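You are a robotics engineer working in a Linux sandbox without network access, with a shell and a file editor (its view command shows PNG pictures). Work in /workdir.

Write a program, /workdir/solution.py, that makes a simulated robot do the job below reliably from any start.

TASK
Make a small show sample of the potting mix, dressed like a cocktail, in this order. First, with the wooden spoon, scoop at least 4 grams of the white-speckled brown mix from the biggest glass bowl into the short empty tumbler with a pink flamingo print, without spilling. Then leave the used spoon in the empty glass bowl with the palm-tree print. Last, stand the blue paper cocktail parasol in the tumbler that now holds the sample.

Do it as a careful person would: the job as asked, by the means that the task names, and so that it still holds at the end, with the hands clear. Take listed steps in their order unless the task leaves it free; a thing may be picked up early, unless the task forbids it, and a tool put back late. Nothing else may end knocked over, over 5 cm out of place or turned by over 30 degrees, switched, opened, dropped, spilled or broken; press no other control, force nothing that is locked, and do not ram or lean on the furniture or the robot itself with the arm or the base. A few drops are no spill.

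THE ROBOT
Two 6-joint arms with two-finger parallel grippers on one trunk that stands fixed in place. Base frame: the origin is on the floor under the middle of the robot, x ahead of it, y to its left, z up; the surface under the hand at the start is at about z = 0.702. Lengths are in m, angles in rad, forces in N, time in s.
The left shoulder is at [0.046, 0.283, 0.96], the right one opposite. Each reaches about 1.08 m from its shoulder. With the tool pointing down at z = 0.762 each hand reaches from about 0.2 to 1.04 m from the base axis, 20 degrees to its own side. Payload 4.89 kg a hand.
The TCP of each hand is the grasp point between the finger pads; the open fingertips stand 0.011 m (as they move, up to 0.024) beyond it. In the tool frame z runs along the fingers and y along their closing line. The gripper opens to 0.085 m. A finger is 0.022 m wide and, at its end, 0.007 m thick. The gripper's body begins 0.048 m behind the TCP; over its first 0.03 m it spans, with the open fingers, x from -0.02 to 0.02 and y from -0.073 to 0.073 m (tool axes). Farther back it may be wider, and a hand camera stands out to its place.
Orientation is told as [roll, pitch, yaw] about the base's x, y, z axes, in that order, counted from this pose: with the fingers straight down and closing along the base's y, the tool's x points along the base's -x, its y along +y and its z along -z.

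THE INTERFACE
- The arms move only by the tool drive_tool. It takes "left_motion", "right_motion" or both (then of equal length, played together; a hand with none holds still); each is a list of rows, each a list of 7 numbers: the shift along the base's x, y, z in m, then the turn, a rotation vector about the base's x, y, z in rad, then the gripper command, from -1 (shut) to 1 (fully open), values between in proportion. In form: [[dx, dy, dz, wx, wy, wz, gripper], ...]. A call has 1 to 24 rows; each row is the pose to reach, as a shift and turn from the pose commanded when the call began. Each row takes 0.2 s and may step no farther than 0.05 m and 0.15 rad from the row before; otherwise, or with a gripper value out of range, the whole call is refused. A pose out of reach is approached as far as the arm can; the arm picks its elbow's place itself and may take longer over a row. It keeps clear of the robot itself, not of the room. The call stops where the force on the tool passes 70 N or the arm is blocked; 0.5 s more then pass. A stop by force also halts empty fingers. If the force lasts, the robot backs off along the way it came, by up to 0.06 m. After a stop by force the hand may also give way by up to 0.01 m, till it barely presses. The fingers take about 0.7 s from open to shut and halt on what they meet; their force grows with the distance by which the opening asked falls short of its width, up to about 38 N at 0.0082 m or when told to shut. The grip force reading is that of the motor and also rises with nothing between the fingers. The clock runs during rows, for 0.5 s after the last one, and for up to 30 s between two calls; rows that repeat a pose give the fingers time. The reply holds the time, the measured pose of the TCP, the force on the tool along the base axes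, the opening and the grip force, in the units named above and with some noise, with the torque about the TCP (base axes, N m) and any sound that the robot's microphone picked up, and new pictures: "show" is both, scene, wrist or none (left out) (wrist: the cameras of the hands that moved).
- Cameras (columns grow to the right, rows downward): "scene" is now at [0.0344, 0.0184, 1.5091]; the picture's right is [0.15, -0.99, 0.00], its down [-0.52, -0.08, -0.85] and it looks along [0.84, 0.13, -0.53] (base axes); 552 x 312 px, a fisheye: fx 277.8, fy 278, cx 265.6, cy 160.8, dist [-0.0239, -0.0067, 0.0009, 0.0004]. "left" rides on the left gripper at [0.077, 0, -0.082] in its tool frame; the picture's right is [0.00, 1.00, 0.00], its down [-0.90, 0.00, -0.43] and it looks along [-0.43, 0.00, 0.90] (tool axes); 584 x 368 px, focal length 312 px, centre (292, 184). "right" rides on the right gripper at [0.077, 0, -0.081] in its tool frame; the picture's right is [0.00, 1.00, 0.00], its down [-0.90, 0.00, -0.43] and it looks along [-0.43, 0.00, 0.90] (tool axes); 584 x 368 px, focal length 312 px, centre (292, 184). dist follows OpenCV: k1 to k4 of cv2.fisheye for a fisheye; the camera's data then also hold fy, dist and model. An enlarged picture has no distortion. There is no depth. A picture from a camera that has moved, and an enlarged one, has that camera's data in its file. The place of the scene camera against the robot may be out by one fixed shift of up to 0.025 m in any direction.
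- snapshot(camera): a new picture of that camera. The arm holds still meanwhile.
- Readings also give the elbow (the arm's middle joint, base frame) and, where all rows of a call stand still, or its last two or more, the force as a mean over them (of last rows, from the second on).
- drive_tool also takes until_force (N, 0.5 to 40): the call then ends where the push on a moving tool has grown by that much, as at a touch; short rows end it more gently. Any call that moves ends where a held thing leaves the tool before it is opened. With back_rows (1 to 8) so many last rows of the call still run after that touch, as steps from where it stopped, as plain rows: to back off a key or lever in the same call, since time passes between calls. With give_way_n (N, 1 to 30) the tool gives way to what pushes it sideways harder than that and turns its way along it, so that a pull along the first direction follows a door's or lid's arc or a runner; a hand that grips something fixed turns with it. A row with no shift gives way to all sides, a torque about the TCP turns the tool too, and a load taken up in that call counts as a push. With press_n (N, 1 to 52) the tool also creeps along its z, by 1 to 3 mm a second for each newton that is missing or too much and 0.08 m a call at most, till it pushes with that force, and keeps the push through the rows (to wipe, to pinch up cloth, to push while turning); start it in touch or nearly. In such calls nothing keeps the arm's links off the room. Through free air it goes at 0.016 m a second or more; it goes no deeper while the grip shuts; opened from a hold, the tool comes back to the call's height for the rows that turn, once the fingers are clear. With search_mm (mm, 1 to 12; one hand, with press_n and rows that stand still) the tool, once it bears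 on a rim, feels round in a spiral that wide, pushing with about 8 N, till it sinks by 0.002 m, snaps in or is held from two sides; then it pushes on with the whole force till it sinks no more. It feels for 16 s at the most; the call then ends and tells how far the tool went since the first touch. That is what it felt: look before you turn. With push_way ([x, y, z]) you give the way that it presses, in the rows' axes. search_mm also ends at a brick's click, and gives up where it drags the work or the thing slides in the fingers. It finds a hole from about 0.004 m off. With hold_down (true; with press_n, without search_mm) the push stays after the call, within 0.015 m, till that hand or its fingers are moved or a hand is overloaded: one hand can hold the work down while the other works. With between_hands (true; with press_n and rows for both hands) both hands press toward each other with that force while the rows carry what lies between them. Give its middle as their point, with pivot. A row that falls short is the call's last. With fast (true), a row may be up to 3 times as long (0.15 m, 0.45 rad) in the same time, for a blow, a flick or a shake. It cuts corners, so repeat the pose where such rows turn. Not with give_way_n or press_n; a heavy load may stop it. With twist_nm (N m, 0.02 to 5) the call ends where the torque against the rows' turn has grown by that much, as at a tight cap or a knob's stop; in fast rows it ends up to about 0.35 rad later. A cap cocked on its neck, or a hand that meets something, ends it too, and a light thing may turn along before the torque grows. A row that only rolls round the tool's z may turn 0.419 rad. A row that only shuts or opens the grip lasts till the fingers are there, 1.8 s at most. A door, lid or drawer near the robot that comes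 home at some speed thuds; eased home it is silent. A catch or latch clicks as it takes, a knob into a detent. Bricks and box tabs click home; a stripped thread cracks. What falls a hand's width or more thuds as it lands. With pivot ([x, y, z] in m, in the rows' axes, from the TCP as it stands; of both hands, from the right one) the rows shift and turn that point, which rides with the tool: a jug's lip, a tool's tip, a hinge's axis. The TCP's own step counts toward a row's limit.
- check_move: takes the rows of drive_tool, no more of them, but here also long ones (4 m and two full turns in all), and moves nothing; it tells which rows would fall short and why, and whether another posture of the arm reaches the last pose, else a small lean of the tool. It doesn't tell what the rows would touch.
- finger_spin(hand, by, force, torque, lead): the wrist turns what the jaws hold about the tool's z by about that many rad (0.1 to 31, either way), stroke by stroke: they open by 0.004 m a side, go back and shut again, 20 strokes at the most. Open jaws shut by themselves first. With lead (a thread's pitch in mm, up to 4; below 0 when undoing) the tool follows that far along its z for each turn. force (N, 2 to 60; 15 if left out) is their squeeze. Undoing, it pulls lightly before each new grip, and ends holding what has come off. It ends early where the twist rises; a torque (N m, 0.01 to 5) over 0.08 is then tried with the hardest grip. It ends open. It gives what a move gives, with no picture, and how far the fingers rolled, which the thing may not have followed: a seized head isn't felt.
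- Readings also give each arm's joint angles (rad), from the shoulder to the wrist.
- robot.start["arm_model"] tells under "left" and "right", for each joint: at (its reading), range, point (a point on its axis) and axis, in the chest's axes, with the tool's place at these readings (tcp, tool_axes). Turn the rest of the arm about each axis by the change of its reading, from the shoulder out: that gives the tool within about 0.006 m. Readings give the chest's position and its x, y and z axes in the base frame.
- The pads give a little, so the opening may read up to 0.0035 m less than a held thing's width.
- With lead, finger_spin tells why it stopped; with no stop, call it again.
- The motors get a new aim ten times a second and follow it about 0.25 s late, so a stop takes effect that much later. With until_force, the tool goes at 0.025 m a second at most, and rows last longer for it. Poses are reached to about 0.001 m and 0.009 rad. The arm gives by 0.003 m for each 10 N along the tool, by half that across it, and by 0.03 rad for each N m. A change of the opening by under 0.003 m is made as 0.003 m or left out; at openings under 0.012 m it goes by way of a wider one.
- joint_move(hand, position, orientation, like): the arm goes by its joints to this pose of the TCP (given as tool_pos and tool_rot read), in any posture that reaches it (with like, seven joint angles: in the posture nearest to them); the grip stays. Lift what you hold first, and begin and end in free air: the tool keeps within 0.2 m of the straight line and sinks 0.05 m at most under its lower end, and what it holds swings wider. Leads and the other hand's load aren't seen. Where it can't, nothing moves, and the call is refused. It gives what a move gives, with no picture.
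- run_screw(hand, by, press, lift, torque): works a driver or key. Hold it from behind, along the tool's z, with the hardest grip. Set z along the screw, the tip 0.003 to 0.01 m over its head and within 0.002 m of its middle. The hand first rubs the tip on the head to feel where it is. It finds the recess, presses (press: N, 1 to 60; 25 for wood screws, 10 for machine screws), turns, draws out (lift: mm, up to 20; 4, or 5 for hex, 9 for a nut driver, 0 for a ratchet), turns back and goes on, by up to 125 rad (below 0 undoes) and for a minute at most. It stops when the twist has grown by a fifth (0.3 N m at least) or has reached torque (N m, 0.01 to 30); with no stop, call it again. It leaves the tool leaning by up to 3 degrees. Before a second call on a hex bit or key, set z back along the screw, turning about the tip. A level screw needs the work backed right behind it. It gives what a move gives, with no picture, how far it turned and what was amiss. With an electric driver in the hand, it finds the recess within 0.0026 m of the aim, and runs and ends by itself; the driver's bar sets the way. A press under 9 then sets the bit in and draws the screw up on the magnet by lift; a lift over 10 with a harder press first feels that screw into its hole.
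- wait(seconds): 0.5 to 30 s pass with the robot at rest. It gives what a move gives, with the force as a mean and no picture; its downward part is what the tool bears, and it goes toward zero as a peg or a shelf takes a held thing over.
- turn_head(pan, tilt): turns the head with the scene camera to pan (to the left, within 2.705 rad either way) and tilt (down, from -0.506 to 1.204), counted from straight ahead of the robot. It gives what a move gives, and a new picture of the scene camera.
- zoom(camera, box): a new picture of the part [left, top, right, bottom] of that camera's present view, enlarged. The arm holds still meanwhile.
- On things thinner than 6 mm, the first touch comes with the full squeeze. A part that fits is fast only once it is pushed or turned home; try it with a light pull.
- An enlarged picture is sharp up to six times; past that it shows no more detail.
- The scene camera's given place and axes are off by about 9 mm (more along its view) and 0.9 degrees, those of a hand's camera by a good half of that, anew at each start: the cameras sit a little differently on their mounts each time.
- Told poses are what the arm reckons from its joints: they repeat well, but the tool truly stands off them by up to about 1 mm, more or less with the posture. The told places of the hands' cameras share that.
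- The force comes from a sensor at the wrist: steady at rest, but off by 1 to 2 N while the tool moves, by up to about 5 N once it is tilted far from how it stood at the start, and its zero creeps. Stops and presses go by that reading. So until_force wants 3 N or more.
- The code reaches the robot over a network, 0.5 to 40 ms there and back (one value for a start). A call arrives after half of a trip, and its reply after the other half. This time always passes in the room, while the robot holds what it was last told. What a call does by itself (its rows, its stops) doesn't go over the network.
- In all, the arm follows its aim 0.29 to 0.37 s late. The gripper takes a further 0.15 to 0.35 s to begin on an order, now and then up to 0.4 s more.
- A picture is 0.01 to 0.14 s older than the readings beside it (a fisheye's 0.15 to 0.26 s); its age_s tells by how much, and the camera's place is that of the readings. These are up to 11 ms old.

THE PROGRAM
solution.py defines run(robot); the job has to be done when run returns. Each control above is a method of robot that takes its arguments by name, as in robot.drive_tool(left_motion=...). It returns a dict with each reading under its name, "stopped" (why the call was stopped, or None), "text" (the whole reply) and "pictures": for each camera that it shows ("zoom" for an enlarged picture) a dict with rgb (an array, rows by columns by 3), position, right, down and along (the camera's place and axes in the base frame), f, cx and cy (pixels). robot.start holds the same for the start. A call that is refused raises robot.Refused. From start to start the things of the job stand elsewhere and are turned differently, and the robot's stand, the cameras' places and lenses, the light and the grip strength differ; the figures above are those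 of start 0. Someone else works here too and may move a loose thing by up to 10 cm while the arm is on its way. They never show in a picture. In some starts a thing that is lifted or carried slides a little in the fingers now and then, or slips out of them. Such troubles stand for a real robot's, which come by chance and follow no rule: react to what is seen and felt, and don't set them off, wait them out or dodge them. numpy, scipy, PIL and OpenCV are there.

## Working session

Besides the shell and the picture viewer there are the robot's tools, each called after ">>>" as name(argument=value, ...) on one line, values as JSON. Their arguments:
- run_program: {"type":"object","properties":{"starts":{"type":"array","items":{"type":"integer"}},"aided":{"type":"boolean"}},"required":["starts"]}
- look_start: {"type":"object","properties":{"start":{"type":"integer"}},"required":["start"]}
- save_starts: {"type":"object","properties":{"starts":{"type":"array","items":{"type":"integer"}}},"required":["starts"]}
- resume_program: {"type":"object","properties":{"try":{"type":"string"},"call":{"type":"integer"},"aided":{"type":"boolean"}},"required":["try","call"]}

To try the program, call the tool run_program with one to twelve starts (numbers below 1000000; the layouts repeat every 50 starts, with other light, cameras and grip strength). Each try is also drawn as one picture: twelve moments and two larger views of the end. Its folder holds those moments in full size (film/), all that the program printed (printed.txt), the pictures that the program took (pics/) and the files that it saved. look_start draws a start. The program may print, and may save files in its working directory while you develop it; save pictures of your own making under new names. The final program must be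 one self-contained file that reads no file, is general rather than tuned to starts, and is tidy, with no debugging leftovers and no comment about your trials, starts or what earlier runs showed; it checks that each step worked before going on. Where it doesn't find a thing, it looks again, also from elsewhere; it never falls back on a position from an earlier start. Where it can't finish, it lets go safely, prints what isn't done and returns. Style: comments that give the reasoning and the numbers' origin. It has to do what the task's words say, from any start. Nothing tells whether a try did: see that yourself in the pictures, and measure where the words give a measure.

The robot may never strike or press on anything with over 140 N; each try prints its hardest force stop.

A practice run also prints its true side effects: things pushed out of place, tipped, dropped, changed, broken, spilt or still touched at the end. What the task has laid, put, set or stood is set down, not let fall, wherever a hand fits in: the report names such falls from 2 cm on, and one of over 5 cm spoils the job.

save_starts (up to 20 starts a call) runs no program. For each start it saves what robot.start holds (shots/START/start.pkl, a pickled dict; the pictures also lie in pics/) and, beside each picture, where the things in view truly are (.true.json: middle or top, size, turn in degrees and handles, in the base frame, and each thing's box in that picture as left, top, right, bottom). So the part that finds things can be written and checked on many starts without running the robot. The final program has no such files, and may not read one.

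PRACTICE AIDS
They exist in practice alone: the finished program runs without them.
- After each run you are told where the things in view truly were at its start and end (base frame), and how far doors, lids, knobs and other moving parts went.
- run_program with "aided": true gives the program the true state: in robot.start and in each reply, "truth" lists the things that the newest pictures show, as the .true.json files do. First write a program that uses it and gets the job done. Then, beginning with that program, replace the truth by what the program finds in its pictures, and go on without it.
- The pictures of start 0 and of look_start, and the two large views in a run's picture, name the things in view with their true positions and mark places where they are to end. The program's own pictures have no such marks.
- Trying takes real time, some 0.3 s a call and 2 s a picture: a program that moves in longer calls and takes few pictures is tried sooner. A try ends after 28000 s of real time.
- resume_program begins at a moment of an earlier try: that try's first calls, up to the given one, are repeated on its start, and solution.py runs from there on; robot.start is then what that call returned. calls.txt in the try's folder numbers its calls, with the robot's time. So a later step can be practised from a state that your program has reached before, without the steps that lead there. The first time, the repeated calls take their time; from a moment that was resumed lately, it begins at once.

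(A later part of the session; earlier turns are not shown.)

```bash
cd /workdir && cat src/a_head.py src/b_view.py
```

```text
"""Scoop a sample of potting mix into the flamingo tumbler, leave the spoon in
the empty palm-tree bowl, and stand the paper parasol in the tumbler.

The right hand works the spoon and the left hand the parasol. Things are found
by fitting their outlines to pictures. A hand camera measures them first; the
head camera is then matched to those measurements and watches the work, since
things may be moved meanwhile and held things may slide or slip.

Lengths are in m and angles in rad. Sizes of things were measured in
pictures; sizes of the gripper come from the robot's description.
"""
import itertools
from collections import namedtuple
from contextlib import suppress
from functools import cached_property

import cv2
import numpy as np
from scipy.interpolate import PchipInterpolator
from scipy.optimize import least_squares
from scipy.spatial.transform import Rotation

deg = np.radians
UP = np.array([0.0, 0.0, 1.0])
TABLE = 0.702

# Glassware: the radius of the rim's middle line, the rim's height, and the
# radius of the floor, which lies 0.009 above the table in all of them.
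Glass = namedtuple("Glass", "name radius rim floor")
BIG = Glass("big bowl", 0.1120, TABLE + 0.113, 0.060)
EMPTY = Glass("empty bowl", 0.0835, TABLE + 0.081, 0.048)
SMALL = Glass("small bowl", 0.0705, TABLE + 0.073, 0.040)
TUMBLER = Glass("tumbler", 0.0350, TABLE + 0.085, 0.033)
FLOOR = TABLE + 0.009
MIX = TABLE + 0.063           # the surface of the mix in the big bowl
GRAIN = 0.011                 # a grain's diameter

SPOON_LENGTH = 0.299
SPOON_HEAD = (0.0425, 0.024)  # half axes of its oval head
NECK = 0.13                   # from the tip, enough to take in head and neck
HANDLE = 0.006                # half the handle's thickness

CANOPY = 0.0314               # radius of the parasol's paper
KNOB = 0.004                  # thickness of the knob on top of it
APEX = 0.0113                 # the paper's peak, above the plane of its edge
STICK_TIP = 0.082             # below that plane
MIDDLE = 0.032                # likewise; no part is over 0.05 from this point

# A hand's axes: z runs up the fingers, y along their closing line, and x away
# from the camera. At zero angles they are the base's axes.
OPEN = 0.085
AJAR = 0.028                  # enough to pass over the spoon's handle
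FINGERTIP = 0.024             # beyond the TCP, when nearly shut
CAMERA_AT = np.array([-0.077, 0.0, 0.082])  # give or take 0.01
CAMERA_AXES = np.array([(0, 1, 0), (0.902, 0, 0.432), (0.432, 0, -0.902)]).T


class GiveUp(Exception):
    """The job can't go on safely."""


class OutOfReach(GiveUp):
    """A move was not begun, since the arm couldn't finish it."""


class Slipped(Exception):
    """The held thing has left the fingers."""


# ---------------------------------------------------------------- geometry

# A pose is (x, y, z, heading, pitch, roll); a positive pitch dips its x axis.

def pose_of(place=(0, 0, 0), heading=0.0, pitch=0.0, roll=0.0):
    return np.array([*place, heading, pitch, roll], float)


def turn_of(pose):
    return Rotation.from_euler("ZYX", pose[..., 3:])


def axes_of(pose):
    return turn_of(pose).as_matrix()


def compose(pose, step):
    """The pose that step, given in the axes of pose, leads to."""
    angles = (turn_of(pose) * turn_of(step)).as_euler("ZYX")
    return np.concatenate([pose[..., :3] + turn_of(pose).apply(step[..., :3]), angles], -1)


def inverse(pose):
    back = turn_of(pose).inv()
    return np.concatenate([-back.apply(pose[..., :3]), back.as_euler("ZYX")], -1)


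def raised(pose, by):
    return pose + pose_of(by * UP)


def unit(v):
    v = np.asarray(v, float)
    return v / np.linalg.norm(v, axis=-1, keepdims=True)


def level(heading):
    """The horizontal unit vector with this heading."""
    return np.array([np.cos(heading), np.sin(heading), 0.0])


def at(place, height):
    return np.array([place[0], place[1], height])


def apart(a, b):
    """Distance on the table's plan."""
    return float(np.hypot(a[0] - b[0], a[1] - b[1]))


def circle(radius, count=72):
    """Points and tangents of a level circle about the origin."""
    angles = np.arange(count) * 2 * np.pi / count
    c, s = np.cos(angles), np.sin(angles)
    return radius * np.stack([c, s, 0 * c], -1), np.stack([-s, c, 0 * c], -1)


def square(half, cell):
    """A grid of points on a level square about the origin."""
    x, y = np.meshgrid(*[np.arange(-half, half + cell / 2, cell)] * 2)
    return np.dstack([x, y, 0 * x])


def disc(radius):
    points = square(radius, radius / 50)
    return points[np.linalg.norm(points, axis=-1) < radius]


def climb(score, start, steps, halvings=3):
    """Pattern search for the best score; score takes many guesses at once."""
    best, steps = np.array(start, float), np.array(steps, float)
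    moves = np.array(list(itertools.product(*[(0, -1, 1) if s else (0,) for s in steps])))
    for _ in range(halvings + 1):
        for _ in range(8):
            scores = score(best + moves * steps)
            pick = int(np.argmax(scores))
            best = best + moves[pick] * steps
            if pick == 0:
                break
        steps = steps / 2
    return best, float(scores[pick])


# ---------------------------------------------------------------- pictures

def blur(image, sigma):
    return cv2.GaussianBlur(image, (0, 0), sigma)


def lookup(image, pixels, outside=0.0):
    """Image values at pixel places; pixel centres lie at half numbers."""
    flat = np.float32(pixels).reshape(-1, 2) - 0.5
    padded = np.pad(flat, ((0, -len(flat) % 1024), (0, 0))).reshape(-1, 1024, 2)
    values = cv2.remap(image, padded, None, cv2.INTER_LINEAR,
                       borderMode=cv2.BORDER_CONSTANT, borderValue=(outside,) * 4)
    values = values.reshape((-1,) + image.shape[2:])[:len(flat)]
    return values.reshape(pixels.shape[:-1] + image.shape[2:])


def edge_field(rgb, scale):
    """Direction of the edges at a scale in pixels, as cos and sin of twice the
    gradient's angle. Glass shows dark or bright with the light, so polarity is
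    dropped; steps under about 15 % (wood grain, noise) count for little."""
    sigma = max(0.7, 0.3 * scale)
    smooth = blur(np.log(rgb + 12.0), sigma)
    gy, gx = np.gradient(smooth * sigma, axis=(0, 1))
    xx, yy, xy = (gx * gx).mean(2), (gy * gy).mean(2), (gx * gy).mean(2)
    field = np.dstack([xx - yy, 2 * xy]) / (xx + yy + 0.045 ** 2)[..., None]
    return blur(np.float32(field), max(0.6, 0.6 * scale))


class View:
    """A picture without distortion, with its camera's corrected place."""

    def __init__(self, picture, turn=np.eye(3), shift=0.0):
        self.rgb = np.float32(picture["rgb"])
        self.axes = turn @ np.array([picture[k] for k in ("right", "down", "along")]).T
        self.eye = np.array(picture["position"]) + shift
        self.focal = picture["f"]
        self.centre = np.array([picture["cx"], picture["cy"]])
        self.fields = {}

    def project(self, points):
        local = (points - self.eye) @ self.axes
        return self.centre + self.focal * local[..., :2] / np.maximum(local[..., 2:], 1e-3)

    def rays(self, pixels):
        flat = (np.asarray(pixels, float) - self.centre) / self.focal
        return unit(np.concatenate([flat, np.ones_like(flat[..., :1])], -1) @ self.axes.T)

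    def on_plane(self, pixels, height):
        rays = self.rays(pixels)
        return self.eye + rays * (height - self.eye[2]) / np.minimum(rays[..., 2:], -1e-3)

    def pixels_per_m(self, point):
        return self.focal / max((point - self.eye) @ self.axes[:, 2], 0.02)

    def shows(self, points):
        pixels = self.project(points)
        return np.all((pixels > 1) & (pixels < np.array(self.rgb.shape[1::-1]) - 1), -1)

    @cached_property
    def masks(self):
        """Pixels by colour, from log ratios that shadows don't change. Wood,
        glare and all, has red/green at 0.7 of green/blue; what its pixels show
        beyond that is the camera's colour cast, and is taken off."""
        r, g, b = np.moveaxis(np.log(blur(self.rgb, 0.7) + 8.0), -1, 0)
        rg, gb = r - g, g - b
        red = rg - 0.7 * gb
        red -= np.median(np.append(red[(abs(gb - 0.45) < 0.15) & (abs(red) < 0.15)], 0))
        masks = dict(wood=(abs(red) < 0.1) & (gb > 0.1),
                     brown=(red > 0.1) & (gb > 0.03),
                     pink=(red > 0.2) & (gb < 0.03),
                     green=(red < -0.25) & (gb > 0.15),
                     # The arms' caps reach -0.37. In bright light, blue is cut off at 255.
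                     blue=(rg < -0.42) & ((gb < -0.22) | (b > np.log(230))),
                     bluish=r - b < -0.5,
                     white=(abs(rg) < 0.15) & (abs(gb) < 0.15) & (g > np.median(g) + 0.2),
                     plain=abs(g - blur(g, 2.5)) < 0.04)
        return {name: np.float32(mask) for name, mask in masks.items()}

    def has(self, colour, points):
        """For each point, whether the picture shows this colour at its place."""
        return lookup(self.masks[colour], self.project(points))

    def edges(self, points, tangents, scale):
        """How well an edge runs along each tangent at each point, up to 1."""
        size = scale * self.pixels_per_m(points.reshape(-1, 3).mean(0))
        octave = round(2 * np.log2(max(size, 1.0))) / 2
        if octave not in self.fields:
            self.fields[octave] = edge_field(self.rgb, 2 ** octave)
        pixels = self.project(points)
        u, v = np.moveaxis(self.project(points + 1e-3 * tangents) - pixels, -1, 0)
        field = lookup(self.fields[octave], pixels)
        return (field[..., 0] * (v * v - u * u) - field[..., 1] * 2 * u * v) / (u * u + v * v + 1e-9)


def scan(view, middle, half, shapes, count):
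    """Slide flat outlines (points, tangents) over a level plane. Gives the best
    separate matches as (place, index of the outline)."""
    cell = 0.002
    reach = int(max(np.abs(points[:, :2]).max() for points, _ in shapes) / cell) + 2
    grid = middle + square(half + reach * cell, cell)
    sigma = max(0.3, 0.4 * cell * view.pixels_per_m(middle))
    rgb = lookup(blur(view.rgb, sigma), view.project(grid))
    seen = cv2.erode(np.uint8(view.shows(grid)), np.ones((5, 5)))
    field = edge_field(rgb, 2.0) * seen[..., None]
    maps = []
    for points, tangents in shapes:
        cols, rows = np.rint(points[:, :2] / cell).astype(int).T + reach
        u, v = tangents[:, 0], tangents[:, 1]
        total = 0.0
        for k, weight in enumerate((v * v - u * u, -2 * u * v)):
            kernel = np.zeros((2 * reach + 1,) * 2, np.float32)
            np.add.at(kernel, (rows, cols), weight / len(points))
            total = total + cv2.filter2D(field[..., k], -1, kernel)
        maps.append(total[reach:-reach, reach:-reach])
    best, which = np.max(maps, 0), np.argmax(maps, 0)
    rows, cols = np.nonzero(best == cv2.dilate(best, np.ones((13, 13))))
    order = np.argsort(-best[rows, cols])[:count]
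    return [(grid[r + reach, c + reach], which[r, c]) for r, c in zip(rows[order], cols[order])]


def mount_error(pictures, told):
    """How a camera sits off its told place on the hand, as a pose in its own axes.
    The open fingers are the one thing in view whose place is known exactly.
    They are grey and the table is orange, so the most orange value of each
    pixel over several pictures leaves their silhouette."""
    rgb = np.float32([p["rgb"] for p in pictures])
    warm = ((rgb[..., 0] - rgb[..., 2]) / (rgb[..., 0] + rgb[..., 2] + 60)).max(0)
    warm = np.minimum(warm, np.median(warm))
    # Three edges of each pad (0.022 wide, 0.007 thick, ending 0.011 beyond the
    # TCP, its corners rounded off by 0.001), each with its outward direction.
    edges = [((-0.010, 0.0440, -0.0098), (-0.010, 0.0490, -0.0098), (0, 0, -1)),
             ((-0.007, 0.0425, -0.011), (0.007, 0.0425, -0.011), (0, -1, 0)),
             ((0.011, 0.0425, -0.005), (0.011, 0.0425, 0.015), (0, -1, 0))]
    sides = [(1, 1, 1), (1, -1, 1)]
    points = np.vstack([np.linspace(a, b, 8) * s for a, b, _ in edges for s in sides])
    outward = np.vstack([np.tile(n, (8, 1)) * s for _, _, n in edges for s in sides])
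    focal, centre = pictures[0]["f"], np.array([pictures[0]["cx"], pictures[0]["cy"]])

    def contrast(guesses, image, gap):
        def shade(hand_points):
            local = ((hand_points - CAMERA_AT) @ CAMERA_AXES - guesses[:, None, :3]) @ axes_of(guesses)
            return lookup(image, centre + focal * local[..., :2] / local[..., 2:]).mean(1)
        return shade(points + gap * outward) - shade(points - gap * outward)

    error = pose_of()
    for sigma, gap, roll in ((8, 0.003, 0), (3, 0.001, 0), (1.2, 0.0004, 0.004)):
        image = blur(warm, sigma)
        error, _ = climb(lambda g: contrast(g, image, gap), error, [gap, gap, gap, roll, 0, 0])
    return error + pose_of((CAMERA_AT - told) @ CAMERA_AXES)


def head_error(eye, seen, measured):
    """The (turn, shift) of the head camera that puts the seen points' rays
    through the measured points, and whether that explains them all."""
    def misfit(x):
        offsets = measured - eye - x[3:]
        rays = Rotation.from_rotvec(x[:3]).apply(unit(seen - eye))
        misses = offsets - rays * np.linalg.norm(offsets, axis=1, keepdims=True)
        # Each term in units of its usual size: 1 mm for a measurement, and the
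        # robot's stated errors for the camera's axes and place.
        return np.r_[misses.ravel() / 0.001, x[:3] / deg(0.9), x[3:] / 0.017]

    fit = least_squares(misfit, np.zeros(6))
    return (Rotation.from_rotvec(fit.x[:3]).as_matrix(), fit.x[3:]), np.abs(fit.fun).max() < 3.5
```

```bash
cd /workdir && cat src/d_robot.py src/z_dev.py
```

```text
# ---------------------------------------------------------------- the robot

def gripper_shell():
    """Points on the gripper and on its camera's underside, in the hand's axes,
    with the fingers open just enough for the spoon's handle."""
    heights = np.arange(0, 0.141, 0.005)
    bends = (0, 0.030, 0.046, 0.086, 0.100, 0.110)  # above the fingertips
    across = np.interp(heights, bends, (0.021, 0.023, 0.047, 0.067, 0.067, 0.038))
    along = np.interp(heights, bends, (0.011, 0.011, 0.015, 0.020, 0.020, 0.038))
    layers = [square(1, 0.2) * (x, y, 0) + (z - FINGERTIP) * UP for x, y, z in zip(along, across, heights)]
    layers.append(square(0.02, 0.004) + CAMERA_AT - 0.012 * UP)
    return np.reshape(layers, (-1, 3))


GRIPPER = gripper_shell()


def gripper_at(hand):
    return hand[:3] + turn_of(hand).apply(GRIPPER)


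def clearance(points, glassware):
    """The least distance of the points from any (glass, middle); below zero,
    they meet it. Nothing gets under a bowl's flare from above, so its outside
    counts as upright, while its inside narrows by 0.3 of the depth."""
    gaps = []
    for glass, middle in glassware:
        out = np.linalg.norm(points[:, :2] - middle[:2], axis=1) - glass.radius
        above = points[:, 2] - glass.rim
        beside = np.maximum(out, 0.3 * np.minimum(above, 0) - out) - 0.002
        gaps.append(np.where((beside > 0) & (above > 0), np.hypot(beside, above), np.maximum(beside, above)))
    return np.min(gaps)


def crowding(points, glassware, views):
    """A cost for bringing these points among the things on the table; endless if
    they meet a glass. Other things are no taller than the glassware, and a place
    is surely free of them where a camera sees bare wood, or the parasol, behind it."""
    room = clearance(points, glassware)
    free = np.max([view.has(colour, points) for view in views for colour in ("wood", "blue")], 0)
    doubt = np.mean((points[:, 2] < BIG.rim) * (1 - free))
    return 7 * doubt + 100 * max(0, 0.012 - room) if room > 0.002 else np.inf


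def enlarged(robot, camera, lens, offset, reach):
    """An enlarged picture of the square at offset from the lens's centre."""
    size = np.array(lens["rgb"].shape[1::-1])
    reach = min(reach, size.min() / 2)
    middle = np.clip(offset + (lens["cx"], lens["cy"]), reach, size - reach)
    box = [int(edge) for edge in (*(middle - reach), *(middle + reach))]
    return robot.zoom(camera=camera, box=box)["pictures"]["zoom"]


class Head:
    """The scene camera. It takes in the whole table without turning, so one
    correction holds for all its pictures."""

    def __init__(self, robot):
        self.robot = robot
        self.lens = robot.turn_head(pan=0.0, tilt=0.85)["pictures"]["scene"]
        self.error = (np.eye(3), np.zeros(3))

    def picture(self, point, half):
        sight = point - self.lens["position"]
        x, y, z = (sight @ self.lens[k] for k in ("right", "down", "along"))
        # In a fisheye, the distance from the centre goes with the angle.
        offset = self.lens["f"] * np.arctan2(np.hypot(x, y), z) * unit([x, y + 1e-9])
        return enlarged(self.robot, "scene", self.lens, offset, self.lens["f"] * half / np.linalg.norm(sight))

    def look(self, point, half):
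        return View(self.picture(point, half), *self.error)

    def match(self, places):
        """Correct the camera by rims whose places are known. The rims fit better
        as the correction improves, so it is repeated. Gives whether all agree."""
        pictures = [self.picture(place, glass.radius + 0.08) for glass, place in places.items()]
        eye = np.array(self.lens["position"])
        for _ in range(3):
            turn, shift = self.error
            seen = np.array([find_rims(View(picture, turn, shift), glass, place, 0.06)[0][0]
                             for picture, (glass, place) in zip(pictures, places.items())])
            self.error, agreed = head_error(eye, (seen - eye - shift) @ turn + eye, np.array([*places.values()]))
        return agreed


class Arm:
    """One arm with its gripper and camera. Moves are given as poses of the thing
    that it holds, or of the hand while that is empty."""

    def __init__(self, robot, side):
        self.robot, self.side = robot, side
        self.lens = robot.start["pictures"][side]
        self.mount = pose_of()
        self.outward = 1 if side == "left" else -1
        self.shoulder = np.array([0.046, 0.283 * self.outward, 0.96])
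        # Beside the work and out of the head camera's way.
        self.rest = pose_of((0.40, 0.45 * self.outward, 1.12))
        self.width = OPEN
        self.release()
        self.note(robot.start)

    def release(self):
        self.hold = pose_of()  # the hand's pose in the held thing's axes
        self.taken_at = None   # that thing's pose when it was taken
        self.cruise = 0.97     # the least height for travel; it clears the plant by the bowls

    @property
    def place(self):
        return compose(self.pose, inverse(self.hold))

    def wrist_joints(self, hand):
        """The two joints behind a hand, as in the arm's model: one 0.242 up the fingers,
        and the forearm's end 0.1 from it, across them in the arm's upright plane."""
        up = axes_of(hand)[:, 2]
        wrist = hand[:3] + 0.242 * up
        return wrist, wrist + 0.1 * unit(np.cross(up, np.cross(UP, wrist - self.shoulder)))

    def note(self, reply):
        self.pose = np.r_[reply[self.side + "_tool_pos"], reply[self.side + "_tool_rot"][::-1]]
        self.gap = reply[self.side + "_opening"]

    def rows(self, poses):
        turns = (turn_of(poses) * turn_of(self.pose).inv()).as_rotvec()
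        grip = np.full((len(poses), 1), 2 * self.width / OPEN - 1)
        return {self.side + "_motion": np.hstack([poses[:, :3] - self.pose[:3], turns, grip]).tolist()}

    def drive(self, poses, **options):
        """One call. Gives False if it ended at a touch that was asked for."""
        reply = self.robot.drive_tool(**self.rows(poses), **options)
        self.note(reply)
        stopped = reply["stopped"] or ""
        # Shut on nothing, the opening reads under 0.001; on the knob, 0.003.
        if self.taken_at is not None and ("left the tool" in stopped or self.gap < 0.0015):
            self.release()
            raise Slipped
        if "as much as was asked" in stopped:
            return False
        if stopped or np.linalg.norm(self.pose[:3] - poses[-1, :3]) > 0.015:
            raise GiveUp(f"the {self.side} arm stopped short ({stopped or 'out of reach'})")
        return True

    def curve(self, waypoints):
        """The hand's smooth way through waypoints, as a function on 0 to 1."""
        knots = np.array([self.place, *waypoints])
        # The wrist can't turn through the heading that points back at its shoulder.
        ahead = -0.3 * self.outward
        knots[:, 3] = (knots[:, 3] - ahead + np.pi) % (2 * np.pi) + ahead - np.pi
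        marks = np.cumsum(np.r_[0, 0.3 + np.maximum(row_sizes(knots), row_sizes(compose(knots, self.hold)))])
        way = PchipInterpolator(marks / marks[-1], knots)
        return lambda shares: compose(way(shares), self.hold)

    def reaches(self, *waypoints):
        poses = self.curve(waypoints)(np.linspace(0, 1, 25)[1:])
        return "every row is in reach" in self.robot.check_move(**self.rows(poses))["text"]

    def move(self, *waypoints, pace=0.9, touch=None):
        """Move at no more than pace times the top speed. Each call starts and ends
        gently. With touch, stop at so many N, and give False if that happened."""
        if not self.reaches(*waypoints):
            raise OutOfReach(f"a place is out of the {self.side} arm's reach")
        way = self.curve(waypoints)
        for count in itertools.count(2):
            calls = -(-count // 24)
            eased = (1 - np.cos(np.linspace(0, np.pi, -(-count // calls) + 1)[1:])) / 2
            poses = way((np.arange(calls)[:, None] + eased).ravel() / calls)
            if row_sizes(np.vstack([self.pose, poses])).max() <= pace:
                break
        options = {"until_force": touch} if touch else {}
        return all(self.drive(part, **options) for part in np.split(poses, calls))

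    def route(self, target, height=None):
        """Waypoints up, across and down. Up there, the lower pitch keeps the wrist
        nearer, which spares reach; where that cramps the arm, it goes level instead."""
        height = height or self.cruise
        ends = [p for p in (self.place, target) if p[2] < height - 0.01 and apart(self.place, target) > 0.03]
        way = [*(pose_of(at(p, height), p[3], min(p[4], target[4]), p[5]) for p in ends), target]
        return way if self.reaches(*way) else [*(pose_of(at(p, height), p[3]) for p in ends), target]

    def travel(self, target, pace=0.9, touch=None):
        """As move, along a route. A touch is only felt for on the way down."""
        way = self.route(target)
        if touch and len(way) > 1:
            self.move(*way[:-1], pace=pace)
            way = way[-1:]
        return self.move(*way, pace=pace, touch=touch)

    def fingers(self, width):
        self.release()
        self.width = width
        self.drive(np.tile(self.pose, (4, 1)))

    def take(self, hold, thickness):
        """Shut on a thing. Gives whether it is held; if not, it opens again."""
        width = self.width
        self.fingers(0)
        # The pads give, so the opening may read up to 0.0035 short.
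        if not max(0.002, thickness - 0.004) < self.gap < thickness + 0.003:
            self.fingers(width)
            return False
        self.hold = hold
        self.taken_at = self.place
        return True

    def put(self, place):
        """Set the held thing down from above, let go of it and rise."""
        self.move(place, touch=3)
        place = self.place
        self.fingers(AJAR)
        self.move(raised(self.pose, 0.1))
        return place

    def put_back(self):
        """Return the held thing, if possible high enough for it to hang loose on the way."""
        above = raised(self.taken_at, 0.1)
        high = self.route(above, height=1.07)
        self.move(*(high if self.reaches(*high) else self.route(above)), pace=0.6)
        self.put(self.taken_at)

    def park(self):
        if apart(self.pose, self.rest) > 0.01:
            self.travel(self.rest)

    def look(self, point=None, half=None):
        """The camera's whole view, or an enlarged one around a point."""
        axes = axes_of(self.pose) @ CAMERA_AXES
        if point is None:
            picture = self.robot.snapshot(camera=self.side)["pictures"][self.side]
        else:
            local = (point - self.pose[:3] - axes_of(self.pose) @ CAMERA_AT) @ axes
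            scale = self.lens["f"] / local[2]
            picture = enlarged(self.robot, self.side, self.lens, scale * local[:2], scale * half)
        return View(picture, axes @ axes_of(self.mount) @ axes.T, axes @ self.mount[:3])

    def face(self, point):
        """Bring the camera to look at a point, from a height that keeps the fingers
        over the plants: down on near things, and at a slant on far ones. Gives
        False, and stays, if that is out of reach."""
        slant = np.clip(1.3 * (point[0] - 0.4), 0, 0.8)
        distance = max(0.3, (1.08 - point[2]) / np.cos(slant))
        # The camera looks 0.45 rad off the fingers; 0.4 keeps the point clear of them.
        camera = compose(pose_of(point, pitch=-slant), pose_of(distance * UP, pitch=0.4))
        hand = compose(camera, pose_of(-CAMERA_AT))
        if not self.reaches(*self.route(hand)):
            return False
        self.width = OPEN
        self.travel(hand)
        return True

    def step(self, shift):
        """Shift the hand for a second view, if that is in reach."""
        aside = self.pose + pose_of(shift)
        return self.reaches(aside) and self.move(aside)

    def calibrate(self):
        """Picture the open fingers against three parts of the table."""
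        pictures = []
        for y, pitch in ((0.30, 0.6), (0.38, 0.8), (0.45, 0.5)):
            self.move(pose_of((0.36, y * self.outward, 1.08), pitch=pitch))
            pictures.append(self.robot.snapshot(camera=self.side)["pictures"][self.side])
        self.mount = mount_error(pictures, (pictures[-1]["position"] - self.pose[:3]) @ axes_of(self.pose))
        self.park()


def row_sizes(poses):
    """The steps between poses, as shares of a row's limits (0.05 m, 0.15 rad)."""
    return np.maximum(np.linalg.norm(np.diff(poses[:, :3], axis=0), axis=1) / 0.05,
                      (turn_of(poses[1:]) * turn_of(poses[:-1]).inv()).magnitude() / 0.15)




# ================================================================ DEV ONLY
import pickle, sys, time, traceback
np.set_printoptions(suppress=True, linewidth=200, precision=3)
DEV = dict(truth={}, t=0.0, n=0, job=None, pos={})
NAMES = {BIG: 'big palm-print bowl', EMPTY: 'medium palm-print bowl', TUMBLER: 'flamingo tumbler'}
LOG = open('log.txt', 'w')
def log(*a):
    print('%5.1f' % DEV['t'], *a, file=LOG, flush=True)
def mm(x): return np.round(np.array(x) * 1000).astype(int)
def dg(x): return np.round(np.degrees(x), 1)
def tc(name):
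    t = DEV['truth'].get(name); return None if t is None else np.array(t['centre'])
def stack(): return '>'.join(f.name for f in traceback.extract_stack() if f.name in Job.__dict__)
class Spy:
    def __init__(s, robot): s.r = robot; s.start = robot.start; s.Refused = robot.Refused; s.see(robot.start)
    def see(s, rep):
        DEV['t'] = rep.get('time_s', DEV['t'])
        for t in rep.get('truth') or []:
            k = t['name'] + ('2' if t['name'] == 'flamingo tumbler' and t['centre'][0] > 0.8 else '')
            DEV['truth'][k] = t; c = np.array(t['centre']); j = DEV['job']
            held = j and ((k == 'wooden spoon' and j.right.taken_at is not None) or (k == 'paper cocktail parasol' and j.left.taken_at is not None))
            if k in DEV['pos'] and np.linalg.norm(c - DEV['pos'][k]) > (0.004 if 'spoon' in k or 'parasol' in k else 0.0012) and not held: log('   * MOVED', k, mm(c - DEV['pos'][k]), 'tilt', t.get('tilt'), stack())
            DEV['pos'][k] = c
    def __getattr__(s, n):
        f = getattr(s.r, n)
        def g(**k):
            rep = f(**k); s.see(rep)
            if rep.get('stopped'): log('   stop:', rep['stopped'][:40], stack())
            if DEV.get('chk') and n == 'check_move' and 'every row' not in rep['text']: log('   check:', rep['text'][-DEV.get('chk', 60):].replace('\n', ' '))
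            if n == 'drive_tool':
                for l in rep['text'].split('\n'):
                    if 'reach' in l or 'sound' in l or 'heard' in l: log('   text:', l[:150], stack())
            return rep
        return g
def patch(owner, name, after):
    f = owner[name] if isinstance(owner, dict) else getattr(owner, name)
    def g(*a, **k):
        r = f(*a, **k); after(r, *a, **k); return r
    if isinstance(owner, dict): owner[name] = g
    else: setattr(owner, name, g)
def keep(v, who, *a, **k):
    j = DEV['job']; DEV['n'] += 1; v.n = DEV['n']
    pickle.dump(dict(rgb=np.uint8(v.rgb), axes=v.axes, eye=v.eye, focal=v.focal, centre=v.centre, cam=getattr(who, 'side', 'head'), stack=stack(), truth=dict(DEV['truth']),
                     right=j.right.pose, left=j.left.pose, hold=j.right.hold, spoon=j.spoon, places={g.name: p for g, p in j.places.items()}, t=DEV['t']), open('v%03d.pkl' % DEV['n'], 'wb'))
def spoon_err(pose):
    t = DEV['truth'].get('wooden spoon')
    if t is None: return ''
    return 'err c', mm((np.array(t['centre']) - pose[:3]) @ axes_of(pose) + [0.1495, 0, -0.002]).tolist(), 'h', mm((np.array(t['handles'][0]) - pose[:3]) @ axes_of(pose) + [0.2095, 0, 0]).tolist()
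def par_err(pose):
    c = tc('paper cocktail parasol')
    return '' if c is None else mm((c - pose[:3]) @ axes_of(pose) + [0, 0, 0.0322])
def gerr(g, p):
    c = tc(NAMES[g]); return '' if c is None else mm((p - c)[:2])
patch(Head, 'look', keep); patch(Arm, 'look', keep)
patch(Arm, 'calibrate', lambda r, s: log('mount', s.side, mm(s.mount[:3]), dg(s.mount[3])))
patch(Head, 'match', lambda r, s, p: log('head', r, mm(s.error[1]), *[(g.name, mm(q)[:2].tolist(), gerr(g, q)) for g, q in p.items()]))
patch(Job, 'track', lambda r, s, g, v: log('  track', v.n, g.name, r if not r else mm(r), 'q %.2f' % fit_rim(v, g, s.places[g])[1], gerr(g, s.places[g])))
patch(Job, 'find_spoon', lambda r, s: log('spoon', r[0].n, mm(s.spoon[:3]), dg(s.spoon[3:5]), 'q %.2f' % spoon_match(r, s.spoon[None], 0.002)[0], *spoon_err(s.spoon)))
patch(Job, 'spoon_lies_still', lambda r, s: log('  still', DEV['n'], r))
patch(Job, 'grip_spoon', lambda r, s, h: log('grip', r, mm(h[[0, 2]]), dg(-h[4]), mm(s.right.hold[[0, 2]]), dg(-s.right.hold[4]), s.right.gap, *(spoon_err(s.right.place) if r else '')))
patch(globals(), 'fit_hold', lambda r, v, hand, h: log('  hold', v.n, mm(r[0][[0, 2]]), dg(-r[0][4]), 'q %.2f' % r[1], *spoon_err(compose(hand, inverse(r[0])))))
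patch(globals(), 'fit_canopy', lambda r, vs, p: log('  canopy', vs[-1].n, len(vs), mm(r[0][:3]), dg(tilt_of(r[0])), DEV['truth'].get('paper cocktail parasol', {}).get('tilt'), 'miss %.1f' % (r[1] * 1000), par_err(r[0])))
patch(Job, 'easiest', lambda r, s, p, h, v=None: log('  easiest', len(h), *(['None'] if r[1] is None else (mm(r[1][2]), dg(r[1][4]), dg(compose(*r)[3:])))))
patch(Job, 'lay_spoon', lambda r, s, g: log('laid', g.name, dg(s.spoon[4]), *spoon_err(s.spoon)))
patch(Job, 'scoop', lambda r, s, swing: (s.head.look(s.right.place[:3], 0.08), log('scooped', DEV['n'])))
patch(Job, 'pour', lambda r, s: log('poured'))
patch(Job, 'grains_in_tumbler', lambda r, s: (log('count', DEV['n'], '%.1f' % r), print('count %.1f' % r)))
patch(Job, 'take_parasol', lambda r, s, p, slack: log('parasol taken', r is not None, s.left.gap, '' if r is None else par_err(compose(s.left.pose, inverse(r)))))
patch(Job, 'set_parasol', lambda r, s, h, side: log('parasol set', dg(side), r is not None and par_err(r)))
_init = Job.__init__
def _job_init(s, robot): _init(s, robot); DEV['job'] = s
Job.__init__ = _job_init
_run = run
def run(robot):
    t0 = time.time()
    try: _run(Spy(robot))
    except Exception: traceback.print_exc(file=LOG); print(traceback.format_exc()[-600:])
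    log('end; real %.0f s' % (time.time() - t0))
```

```bash
cd /workdir && sed -n 1,330p src/e_job.py
```

```text
# ---------------------------------------------------------------- the job

# A fit's quality is the share of the outline that shows. Clutter and wood grain
# reach about 0.25; things in plain view give 0.45 and more.
LIKELY, SURE = 0.25, 0.36

# A grain weighs a third of a gram or more, so 12 make the 4 g. The count of
# them errs low by about a fifth, which is the margin.
ENOUGH = 12

# The working hold has the handle right across the pads and just clear of the
# hand camera. The fingers then fit inside the big bowl. The last one has them
# outside it; it gives the mix more leverage, but reaches 0.1 farther.
WORKING_HOLDS = [spoon_hold(back, deg(lean), 0.008)
                 for back, lean in ((0.14, 36), (0.135, 36), (0.13, 36), (0.22, 44))]
# The parasol's holds come in ranks, the surest first. Its knob is under 0.005 long,
# so the fingers have to come right up to the paper: from the top while it stands.
STANDING_HOLDS = [[parasol_hold(APEX - 0.0005, 0)]]
# A fallen one is taken across the knob, with the fingers' edge (0.011 from their middle)
# just clear of the paper. Failing that it is taken by the stick: deeply, or less so where
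# a glass or the table is close. All these leans keep the fingers off the paper's slope.
FALLEN_HOLDS = [[parasol_hold(APEX + 0.001, deg(78 * side), 0.008, -0.011 * side)] for side in (1, -1)]
FALLEN_HOLDS += [[parasol_hold(height - STICK_TIP, deg(lean), depth)
                  for lean in (-115, -100, -85, -70, 70, 85, 100, 115, 130) if abs(lean) > 90 or height < 0.04]
                 for height, depth in ((0.035, 0.012), (0.047, 0.007), (0.025, 0.007), (0.06, 0.007), (0.012, 0.005))]

# Ways of the spoon's tip, as (ahead of the glass's middle, height, pitch in
# degrees, and perhaps roll).
# The scoop dives in steeply, pushes on with the handle just over the rim, and
# levels out as it rises. Rocking it then sheds what would fall off on the way.
OVER_MIX = [(0.04, BIG.rim + 0.07, 5), (0.01, MIX + 0.06, 32)]
SCOOP = [(-0.003, MIX + 0.030, 40), (-0.003, MIX + 0.010, 40), (0.024, MIX - 0.022, 38),
         (0.048, MIX - 0.029, 32), (0.066, MIX - 0.020, 25), (0.072, MIX + 0.005, 17),
         (0.062, MIX + 0.035, 7), (0.050, MIX + 0.065, 0)]
SHED = [(0.05, MIX + 0.065, 3, 15), (0.05, MIX + 0.065, 3, -15), (0.05, MIX + 0.065, 0), (0.03, MIX + 0.10, -3)]
# The load lies from 0.04 behind the tip to 0.01 beyond it. The pour starts with
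# that over the opening, and dips the tip in as it tilts, so nothing can roll
# off outside. The grains cling up to about 60 degrees.
OVER_TUMBLER = [(r, TUMBLER.rim + z, p) for r, z, p in ((-0.02, 0.07, -3), (0.015, 0.03, 1))]
POUR = [(r, TUMBLER.rim + z, p) for r, z, p in (
    (0.015, 0.019, 6), (0.015, 0.0, 20), (0.014, -0.010, 30), (0.012, -0.018, 40), (0.009, -0.024, 50),
    (0.005, -0.028, 60), (0.001, -0.030, 70), (-0.004, -0.032, 82))]
OUT_OF_TUMBLER = [(r, TUMBLER.rim + z, p) for r, z, p in ((-0.006, 0.02, 80), (0.02, 0.07, 20))]
# The pour heaps the mix up toward 120 degrees; these sides of the floor stay bare.
BARE_SIDES = deg([-150, 30, -60])
# In a bowl it is let go with the head and the handle a few mm over their rests.
RESTS = {BIG: (0.055, MIX - 0.003, 20), EMPTY: (0.050, FLOOR + 0.002, 32)}


def tries(count, trouble):
    """Count off attempts, and give up when none is left."""
    yield from range(count)
    raise GiveUp(trouble)


class Job:
    def __init__(self, robot):
        self.left, self.right = Arm(robot, "left"), Arm(robot, "right")
        self.head = Head(robot)
        self.places = {}     # the middle of each glass's rim, as last seen
        self.spoon = None    # its pose when it last rested
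        self.bad_grips = []  # places of the gripper that gave no hold

    # ------------------------------------------------------------ finding

    def overviews(self):
        """Views of the table with their middles: from the head, and for as long
        as the caller goes on asking, from the hands."""
        for spots in ([(0.45, -0.05), (0.80, -0.02)], [(0.55, -0.35), (0.55, 0.30)]):
            self.left.park()
            self.right.park()
            yield from [(self.head.look(at(spot, 0.75), 0.3), spot) for spot in spots]
        for spot in itertools.product((0.35, 0.6, 0.85), (-0.3, -0.05, 0.2)):
            arm = self.left if spot[1] > 0 else self.right
            if arm.face(at(spot, 0.75)):
                view = arm.look()
                arm.park()
                yield view, spot

    def find_glassware(self):
        """Pick the three glasses out, and measure each from close by."""
        places = {}
        for view, spot in self.overviews():
            for glass in (TUMBLER, EMPTY, BIG):
                for place, quality in [] if glass in places else find_rims(view, glass, spot, 0.3):
                    if quality > LIKELY and is_described(view, glass, place) and self.right.face(place):
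                        place, quality = find_rims(self.right.look(), glass, place, 0.12)[0]
                        if quality > SURE:
                            places[glass] = place
                            break
            if len(places) == 3:
                return places
        raise GiveUp("not found: " + ", ".join(g.name for g in (TUMBLER, EMPTY, BIG) if g not in places))

    def survey(self):
        self.left.calibrate()
        self.right.calibrate()
        # The cameras only disagree if something was moved between their looks.
        for _ in tries(3, "the cameras don't agree on where the glassware is"):
            self.places = self.find_glassware()
            self.right.park()
            if self.head.match(self.places):
                return

    def track(self, glass, view):
        """Update a glass's place. Gives how far it has moved; None if unseen."""
        old = self.places[glass]
        new, quality = fit_rim(view, glass, old)
        if quality > LIKELY and apart(new, old) < 0.004:
            return 0.0
        new, quality = find_rims(view, glass, old, 0.12)[0]
        if quality < SURE:
            return None
        self.places[glass] = new
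        return apart(new, old)

    def track_near(self, point, view):
        """Update the places of the glasses by a point. Gives whether any has moved."""
        return any([self.track(glass, view) for glass, place in self.places.items()
                    if apart(place, point) < glass.radius + 0.2])

    def glass_stands(self, glass, arm, view=None):
        """Whether a glass is seen where it was, by the head or else by a hand."""
        moved = self.track(glass, view or self.head.look(self.places[glass], glass.radius + 0.13))
        if moved is None:
            moved = self.track(glass, arm.look())
        return moved is not None and moved < 0.004

    def glassware_near(self, place, view):
        """The task's glasses and any small bowls, as (glass, middle)."""
        small = [(SMALL, middle) for middle, quality in find_rims(view, SMALL, place, 0.25) if quality > SURE]
        return [*self.places.items(), *small]

    def bowl_with(self, pose):
        """The bowl that a spoon at this pose leans in, if any."""
        head = spoon_point(pose, SPOON_HEAD[0])
        return next((glass for glass in (BIG, EMPTY) if apart(head, self.places[glass]) < glass.radius - 0.02
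                     and head[2] < glass.rim and pose[4] > deg(8)), None)

    def spoon_guesses(self):
        """Rough poses of the spoon: where it was left, then wherever it shows."""
        if self.spoon is not None:
            yield self.spoon
        for view, spot in self.overviews():
            fits = find_spoons(view, spot, 0.3, FLAT)[:2]
            for glass, postures in POSTURES.items():
                for posture in postures if view.shows(self.places[glass]) else []:
                    fits += find_spoons(view, self.places[glass], glass.radius, posture)[:1]
            yield from (pose for pose, quality in sorted(fits, key=lambda fit: -fit[1]) if quality > LIKELY)

    def find_spoon(self):
        """Measure the resting spoon from two sides. Gives those views."""
        def credit(fit):
            """In the empty bowl it is wood on wood with no shadow beside it, and
            shows faintly. So a fit right where it was left needs less proof."""
            stayed = self.spoon is not None and apart(spoon_point(fit[0]), spoon_point(self.spoon)) < 0.02
            return fit[1] + 0.08 * stayed

        for guess in self.spoon_guesses():
            if not self.right.face(spoon_point(guess)):
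                continue
            views = [self.right.look()]
            fit = max(fit_spoon(views, guess), *find_spoons(views[0], guess, 0.15, posture_of(guess)), key=credit)
            # A step across the handle shows how high each part of it is.
            across = level(fit[0][3] + np.pi / 2)
            if credit(fit) > LIKELY and self.right.step(-0.1 * across * np.sign(across @ (1, 1, 0))):
                views.append(self.right.look())
                fit = measure_spoon(views, fit[0])
                # Clutter seldom fits in both views, so a little less will do.
                if credit(fit) > SURE - 0.05:
                    self.spoon = fit[0]
                    self.track_near(spoon_point(self.spoon), views[0])
                    return views
        raise GiveUp("the spoon is nowhere to be seen")

    # ------------------------------------------------------------ the spoon

    def setbacks(self, points):
        """How often a gripper at these points, or within 0.04 of them, has come to nothing."""
        return sum(max(0, 1 - np.linalg.norm(points.mean(0) - bad) / 0.04) for bad in self.bad_grips)

    def close_in(self, arm, stages, all_still, pace=0.9, touch=None):
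        """Go through stages with a look at each. If something has been moved meanwhile,
        or is felt on the way, back out to the first of them and give False."""
        way_back = []
        for stage in stages:
            go = arm.move if way_back else arm.travel
            if not (go(stage, pace=pace, touch=touch) and all_still()):
                if way_back:
                    arm.move(*way_back, pace=pace)
                return False
            way_back.insert(0, stage)
        return True

    def spoon_lies_still(self):
        """Whether the resting spoon and the glassware by it are where they were. The
        gripper may hide them, so only what is plainly seen elsewhere has moved."""
        view = self.head.look(spoon_point(self.spoon), 0.28)
        if self.track_near(self.right.pose, view):
            return False

        def shift(pose):
            return apart(spoon_point(pose, SPOON_HEAD[0]), spoon_point(self.spoon, SPOON_HEAD[0]))

        pose, quality = fit_spoon([view], self.spoon)
        if quality < LIKELY or shift(pose) > 0.012:
            pose, quality = find_spoons(view, self.spoon, 0.15, posture_of(self.spoon))[0]
        return quality < SURE or shift(pose) < 0.012

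    def way_out(self, glassware):
        """The shift that draws the lying spoon from under a bowl's flare; lifted
        straight up, it would shove the bowl."""
        shift = np.zeros(3)
        for glass, middle in [] if self.bowl_with(self.spoon) else glassware:
            nearest = min(spoon_rim(self.spoon) - middle, key=lambda offset: np.hypot(*offset[:2]))
            under = glass.radius + 0.003 - np.hypot(*nearest[:2])
            if 0 < under < glass.radius - glass.floor and nearest[2] < -0.04:
                shift += under * unit(at(nearest, 0))
        return shift

    def carrying_holds(self, glassware, views):
        """Holds on the resting spoon that leave the gripper room, the best first.
        Behind 0.21 the fingers stay outside a bowl that the spoon is laid in."""
        rated, way_out = [], self.way_out(glassware)
        for back, lean in itertools.product(np.arange(0.10, 0.261, 0.01), deg(np.arange(-20, 31, 10))):
            # As deep a hold as the table allows.
            sunk = TABLE - gripper_at(compose(self.spoon, spoon_hold(back, lean, 0.010)))[:, 2].min()
            hold = spoon_hold(back, lean, 0.010 + max(0, sunk) / np.cos(self.spoon[4] - lean))
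            points = gripper_at(compose(self.spoon, hold))
            # Leaning fingers get only a corner on a lying handle, and that holds it
            # badly far from its balance point at 0.12.
            weakness = abs(lean) * (0.5 + 10 * abs(back - 0.12) * (sunk > 0))
            cost = (crowding(points, glassware, views) + 50 * max(0, 0.002 - clearance(points + way_out, glassware))
                    + weakness + 3 * abs(back - 0.22) + 0.4 * (back < 0.205) + self.setbacks(points))
            if cost < np.inf:
                rated.append((cost, hold))
        rated.sort(key=lambda pair: pair[0])
        return [hold for cost, hold in rated if cost < rated[0][0] + 0.7]

    def working_holds(self):
        """Working holds that the spoon allows as it rests."""
        return [hold for hold in WORKING_HOLDS if self.bowl_with(self.spoon) is BIG
                and clearance(gripper_at(compose(self.spoon, hold)), self.places.items()) > 0.003]

    def first_in_reach(self, holds, *poses):
        """The first hold in which the arm reaches over the spoon and, with 0.015 to
        spare, brings it to these poses."""
        poses = [raised(self.spoon, 0.14), *(pose + pose_of(0.015 * level(pose[3])) for pose in poses)]
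        return next((h for h in holds if all(self.right.reaches(compose(p, h)) for p in poses)), None)

    def grip_spoon(self, hold):
        """Gives whether the spoon is in the hand."""
        arm = self.right
        grip = compose(self.spoon, hold)
        arm.width = AJAR
        # Down among the glassware by short steps, so that the hand can still draw
        # back from a glass that is on the move.
        if not self.close_in(arm, [raised(grip, up) for up in np.linspace(0.14, 0.03, 5)], self.spoon_lies_still):
            return False
        # Over the table the fingertips feel for it, then rise by what they gain
        # in length as they shut.
        on_table = gripper_at(grip)[:, 2].min() < TABLE + 0.003
        if not arm.move(raised(grip, -0.005 * on_table), touch=4):
            arm.move(raised(arm.pose, 0.002))
        if arm.pose[2] > grip[2] + 0.007:
            self.bad_grips.append(gripper_at(grip).mean(0))
        elif self.spoon_lies_still() and arm.take(hold, 2 * HANDLE):
            return True
        arm.move(raised(grip, 0.14))
        return False

    def carry_spoon(self, views, glass):
        """Take the resting spoon to a bowl. If the hold doesn't suit both ends of
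        the way, the spoon is only moved to where there is room for another."""
        arm, glassware = self.right, self.glassware_near(spoon_point(self.spoon), views[0])
        holds = self.carrying_holds(glassware, views)
        ahead, _, pitch = RESTS[glass]
        through = self.first_in_reach(holds, *self.tip_way(glass, [(ahead, glass.rim + 0.012, pitch)]))
        hold = self.first_in_reach(holds) if through is None else through
        if hold is None or not self.grip_spoon(hold):
            return
        if self.bowl_with(self.spoon) is None:
            arm.move(arm.place + pose_of(self.way_out(glassware) + 0.003 * UP), touch=4)
            arm.move(raised(arm.place, 0.2), pace=0.7)
            self.check_hold(self.head.look(spoon_point(arm.place), 0.22))
            if hold[4] - arm.hold[4] > deg(20):
                # It has swung far down, so the hold is too weak. The table swings it back.
                self.bad_grips.append(gripper_at(compose(self.spoon, hold)).mean(0))
                arm.hold = hold
                return arm.put_back()
        if through is not None:
            with suppress(OutOfReach):
                return self.lay_spoon(glass)

        def cost(pose):
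            hands = [gripper_at(compose(pose, h)) for h in (hold, spoon_hold(0.22, 0, 0.02))]
            return crowding(np.vstack([spoon_rim(pose), *hands]), glassware, views)

        flat = pose_of(at(self.spoon, TABLE + HANDLE), self.spoon[3])
        aside = min((flat + pose_of(shift) for shift in square(0.08, 0.02).reshape(-1, 3)), key=cost)
        arm.travel(raised(aside, 0.03), pace=0.7)
        self.spoon = arm.put(aside)

    def check_hold(self, view):
        """Allow for how the spoon now sits in the hand. Partly hidden by the gripper,
        it gives a quality of 0.16 or more, while a chance fit is mostly under 0.1."""
        hold, quality = fit_hold(view, self.right.pose, self.right.hold)
        if quality > 0.12:
            self.right.hold = hold

    def glass_and_hold(self, glass):
        """Look at a glass and the held spoon. Gives whether the glass stands where it did."""
        view = self.head.look((self.places[glass] + self.right.pose[:3]) / 2, 0.22)
        # Once the spoon dips, the gripper hides its head.
        if self.right.place[4] < deg(10):
            self.check_hold(view)
        return self.glass_stands(glass, self.right, view)

    def tip_way(self, glass, way, swing=0.0):
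        """Spoon poses along a way, in an upright plane through a glass's middle,
        or swung aside from that about the near rim."""
        x, y, _ = self.places[glass] - self.right.shoulder
        # The far bowls are best reached along the line from the shoulder. By the
        # near tumbler the arm clears its trunk with the spoon pointing left and back.
        heading = deg(120) if glass is TUMBLER else np.arctan2(y, x) + deg(5)
        near = self.places[glass] - glass.radius * level(heading)
        heading += swing
        return [pose_of(at(near, z) + (glass.radius + ahead) * level(heading), heading, *deg(angles))
                for ahead, z, *angles in way]
```

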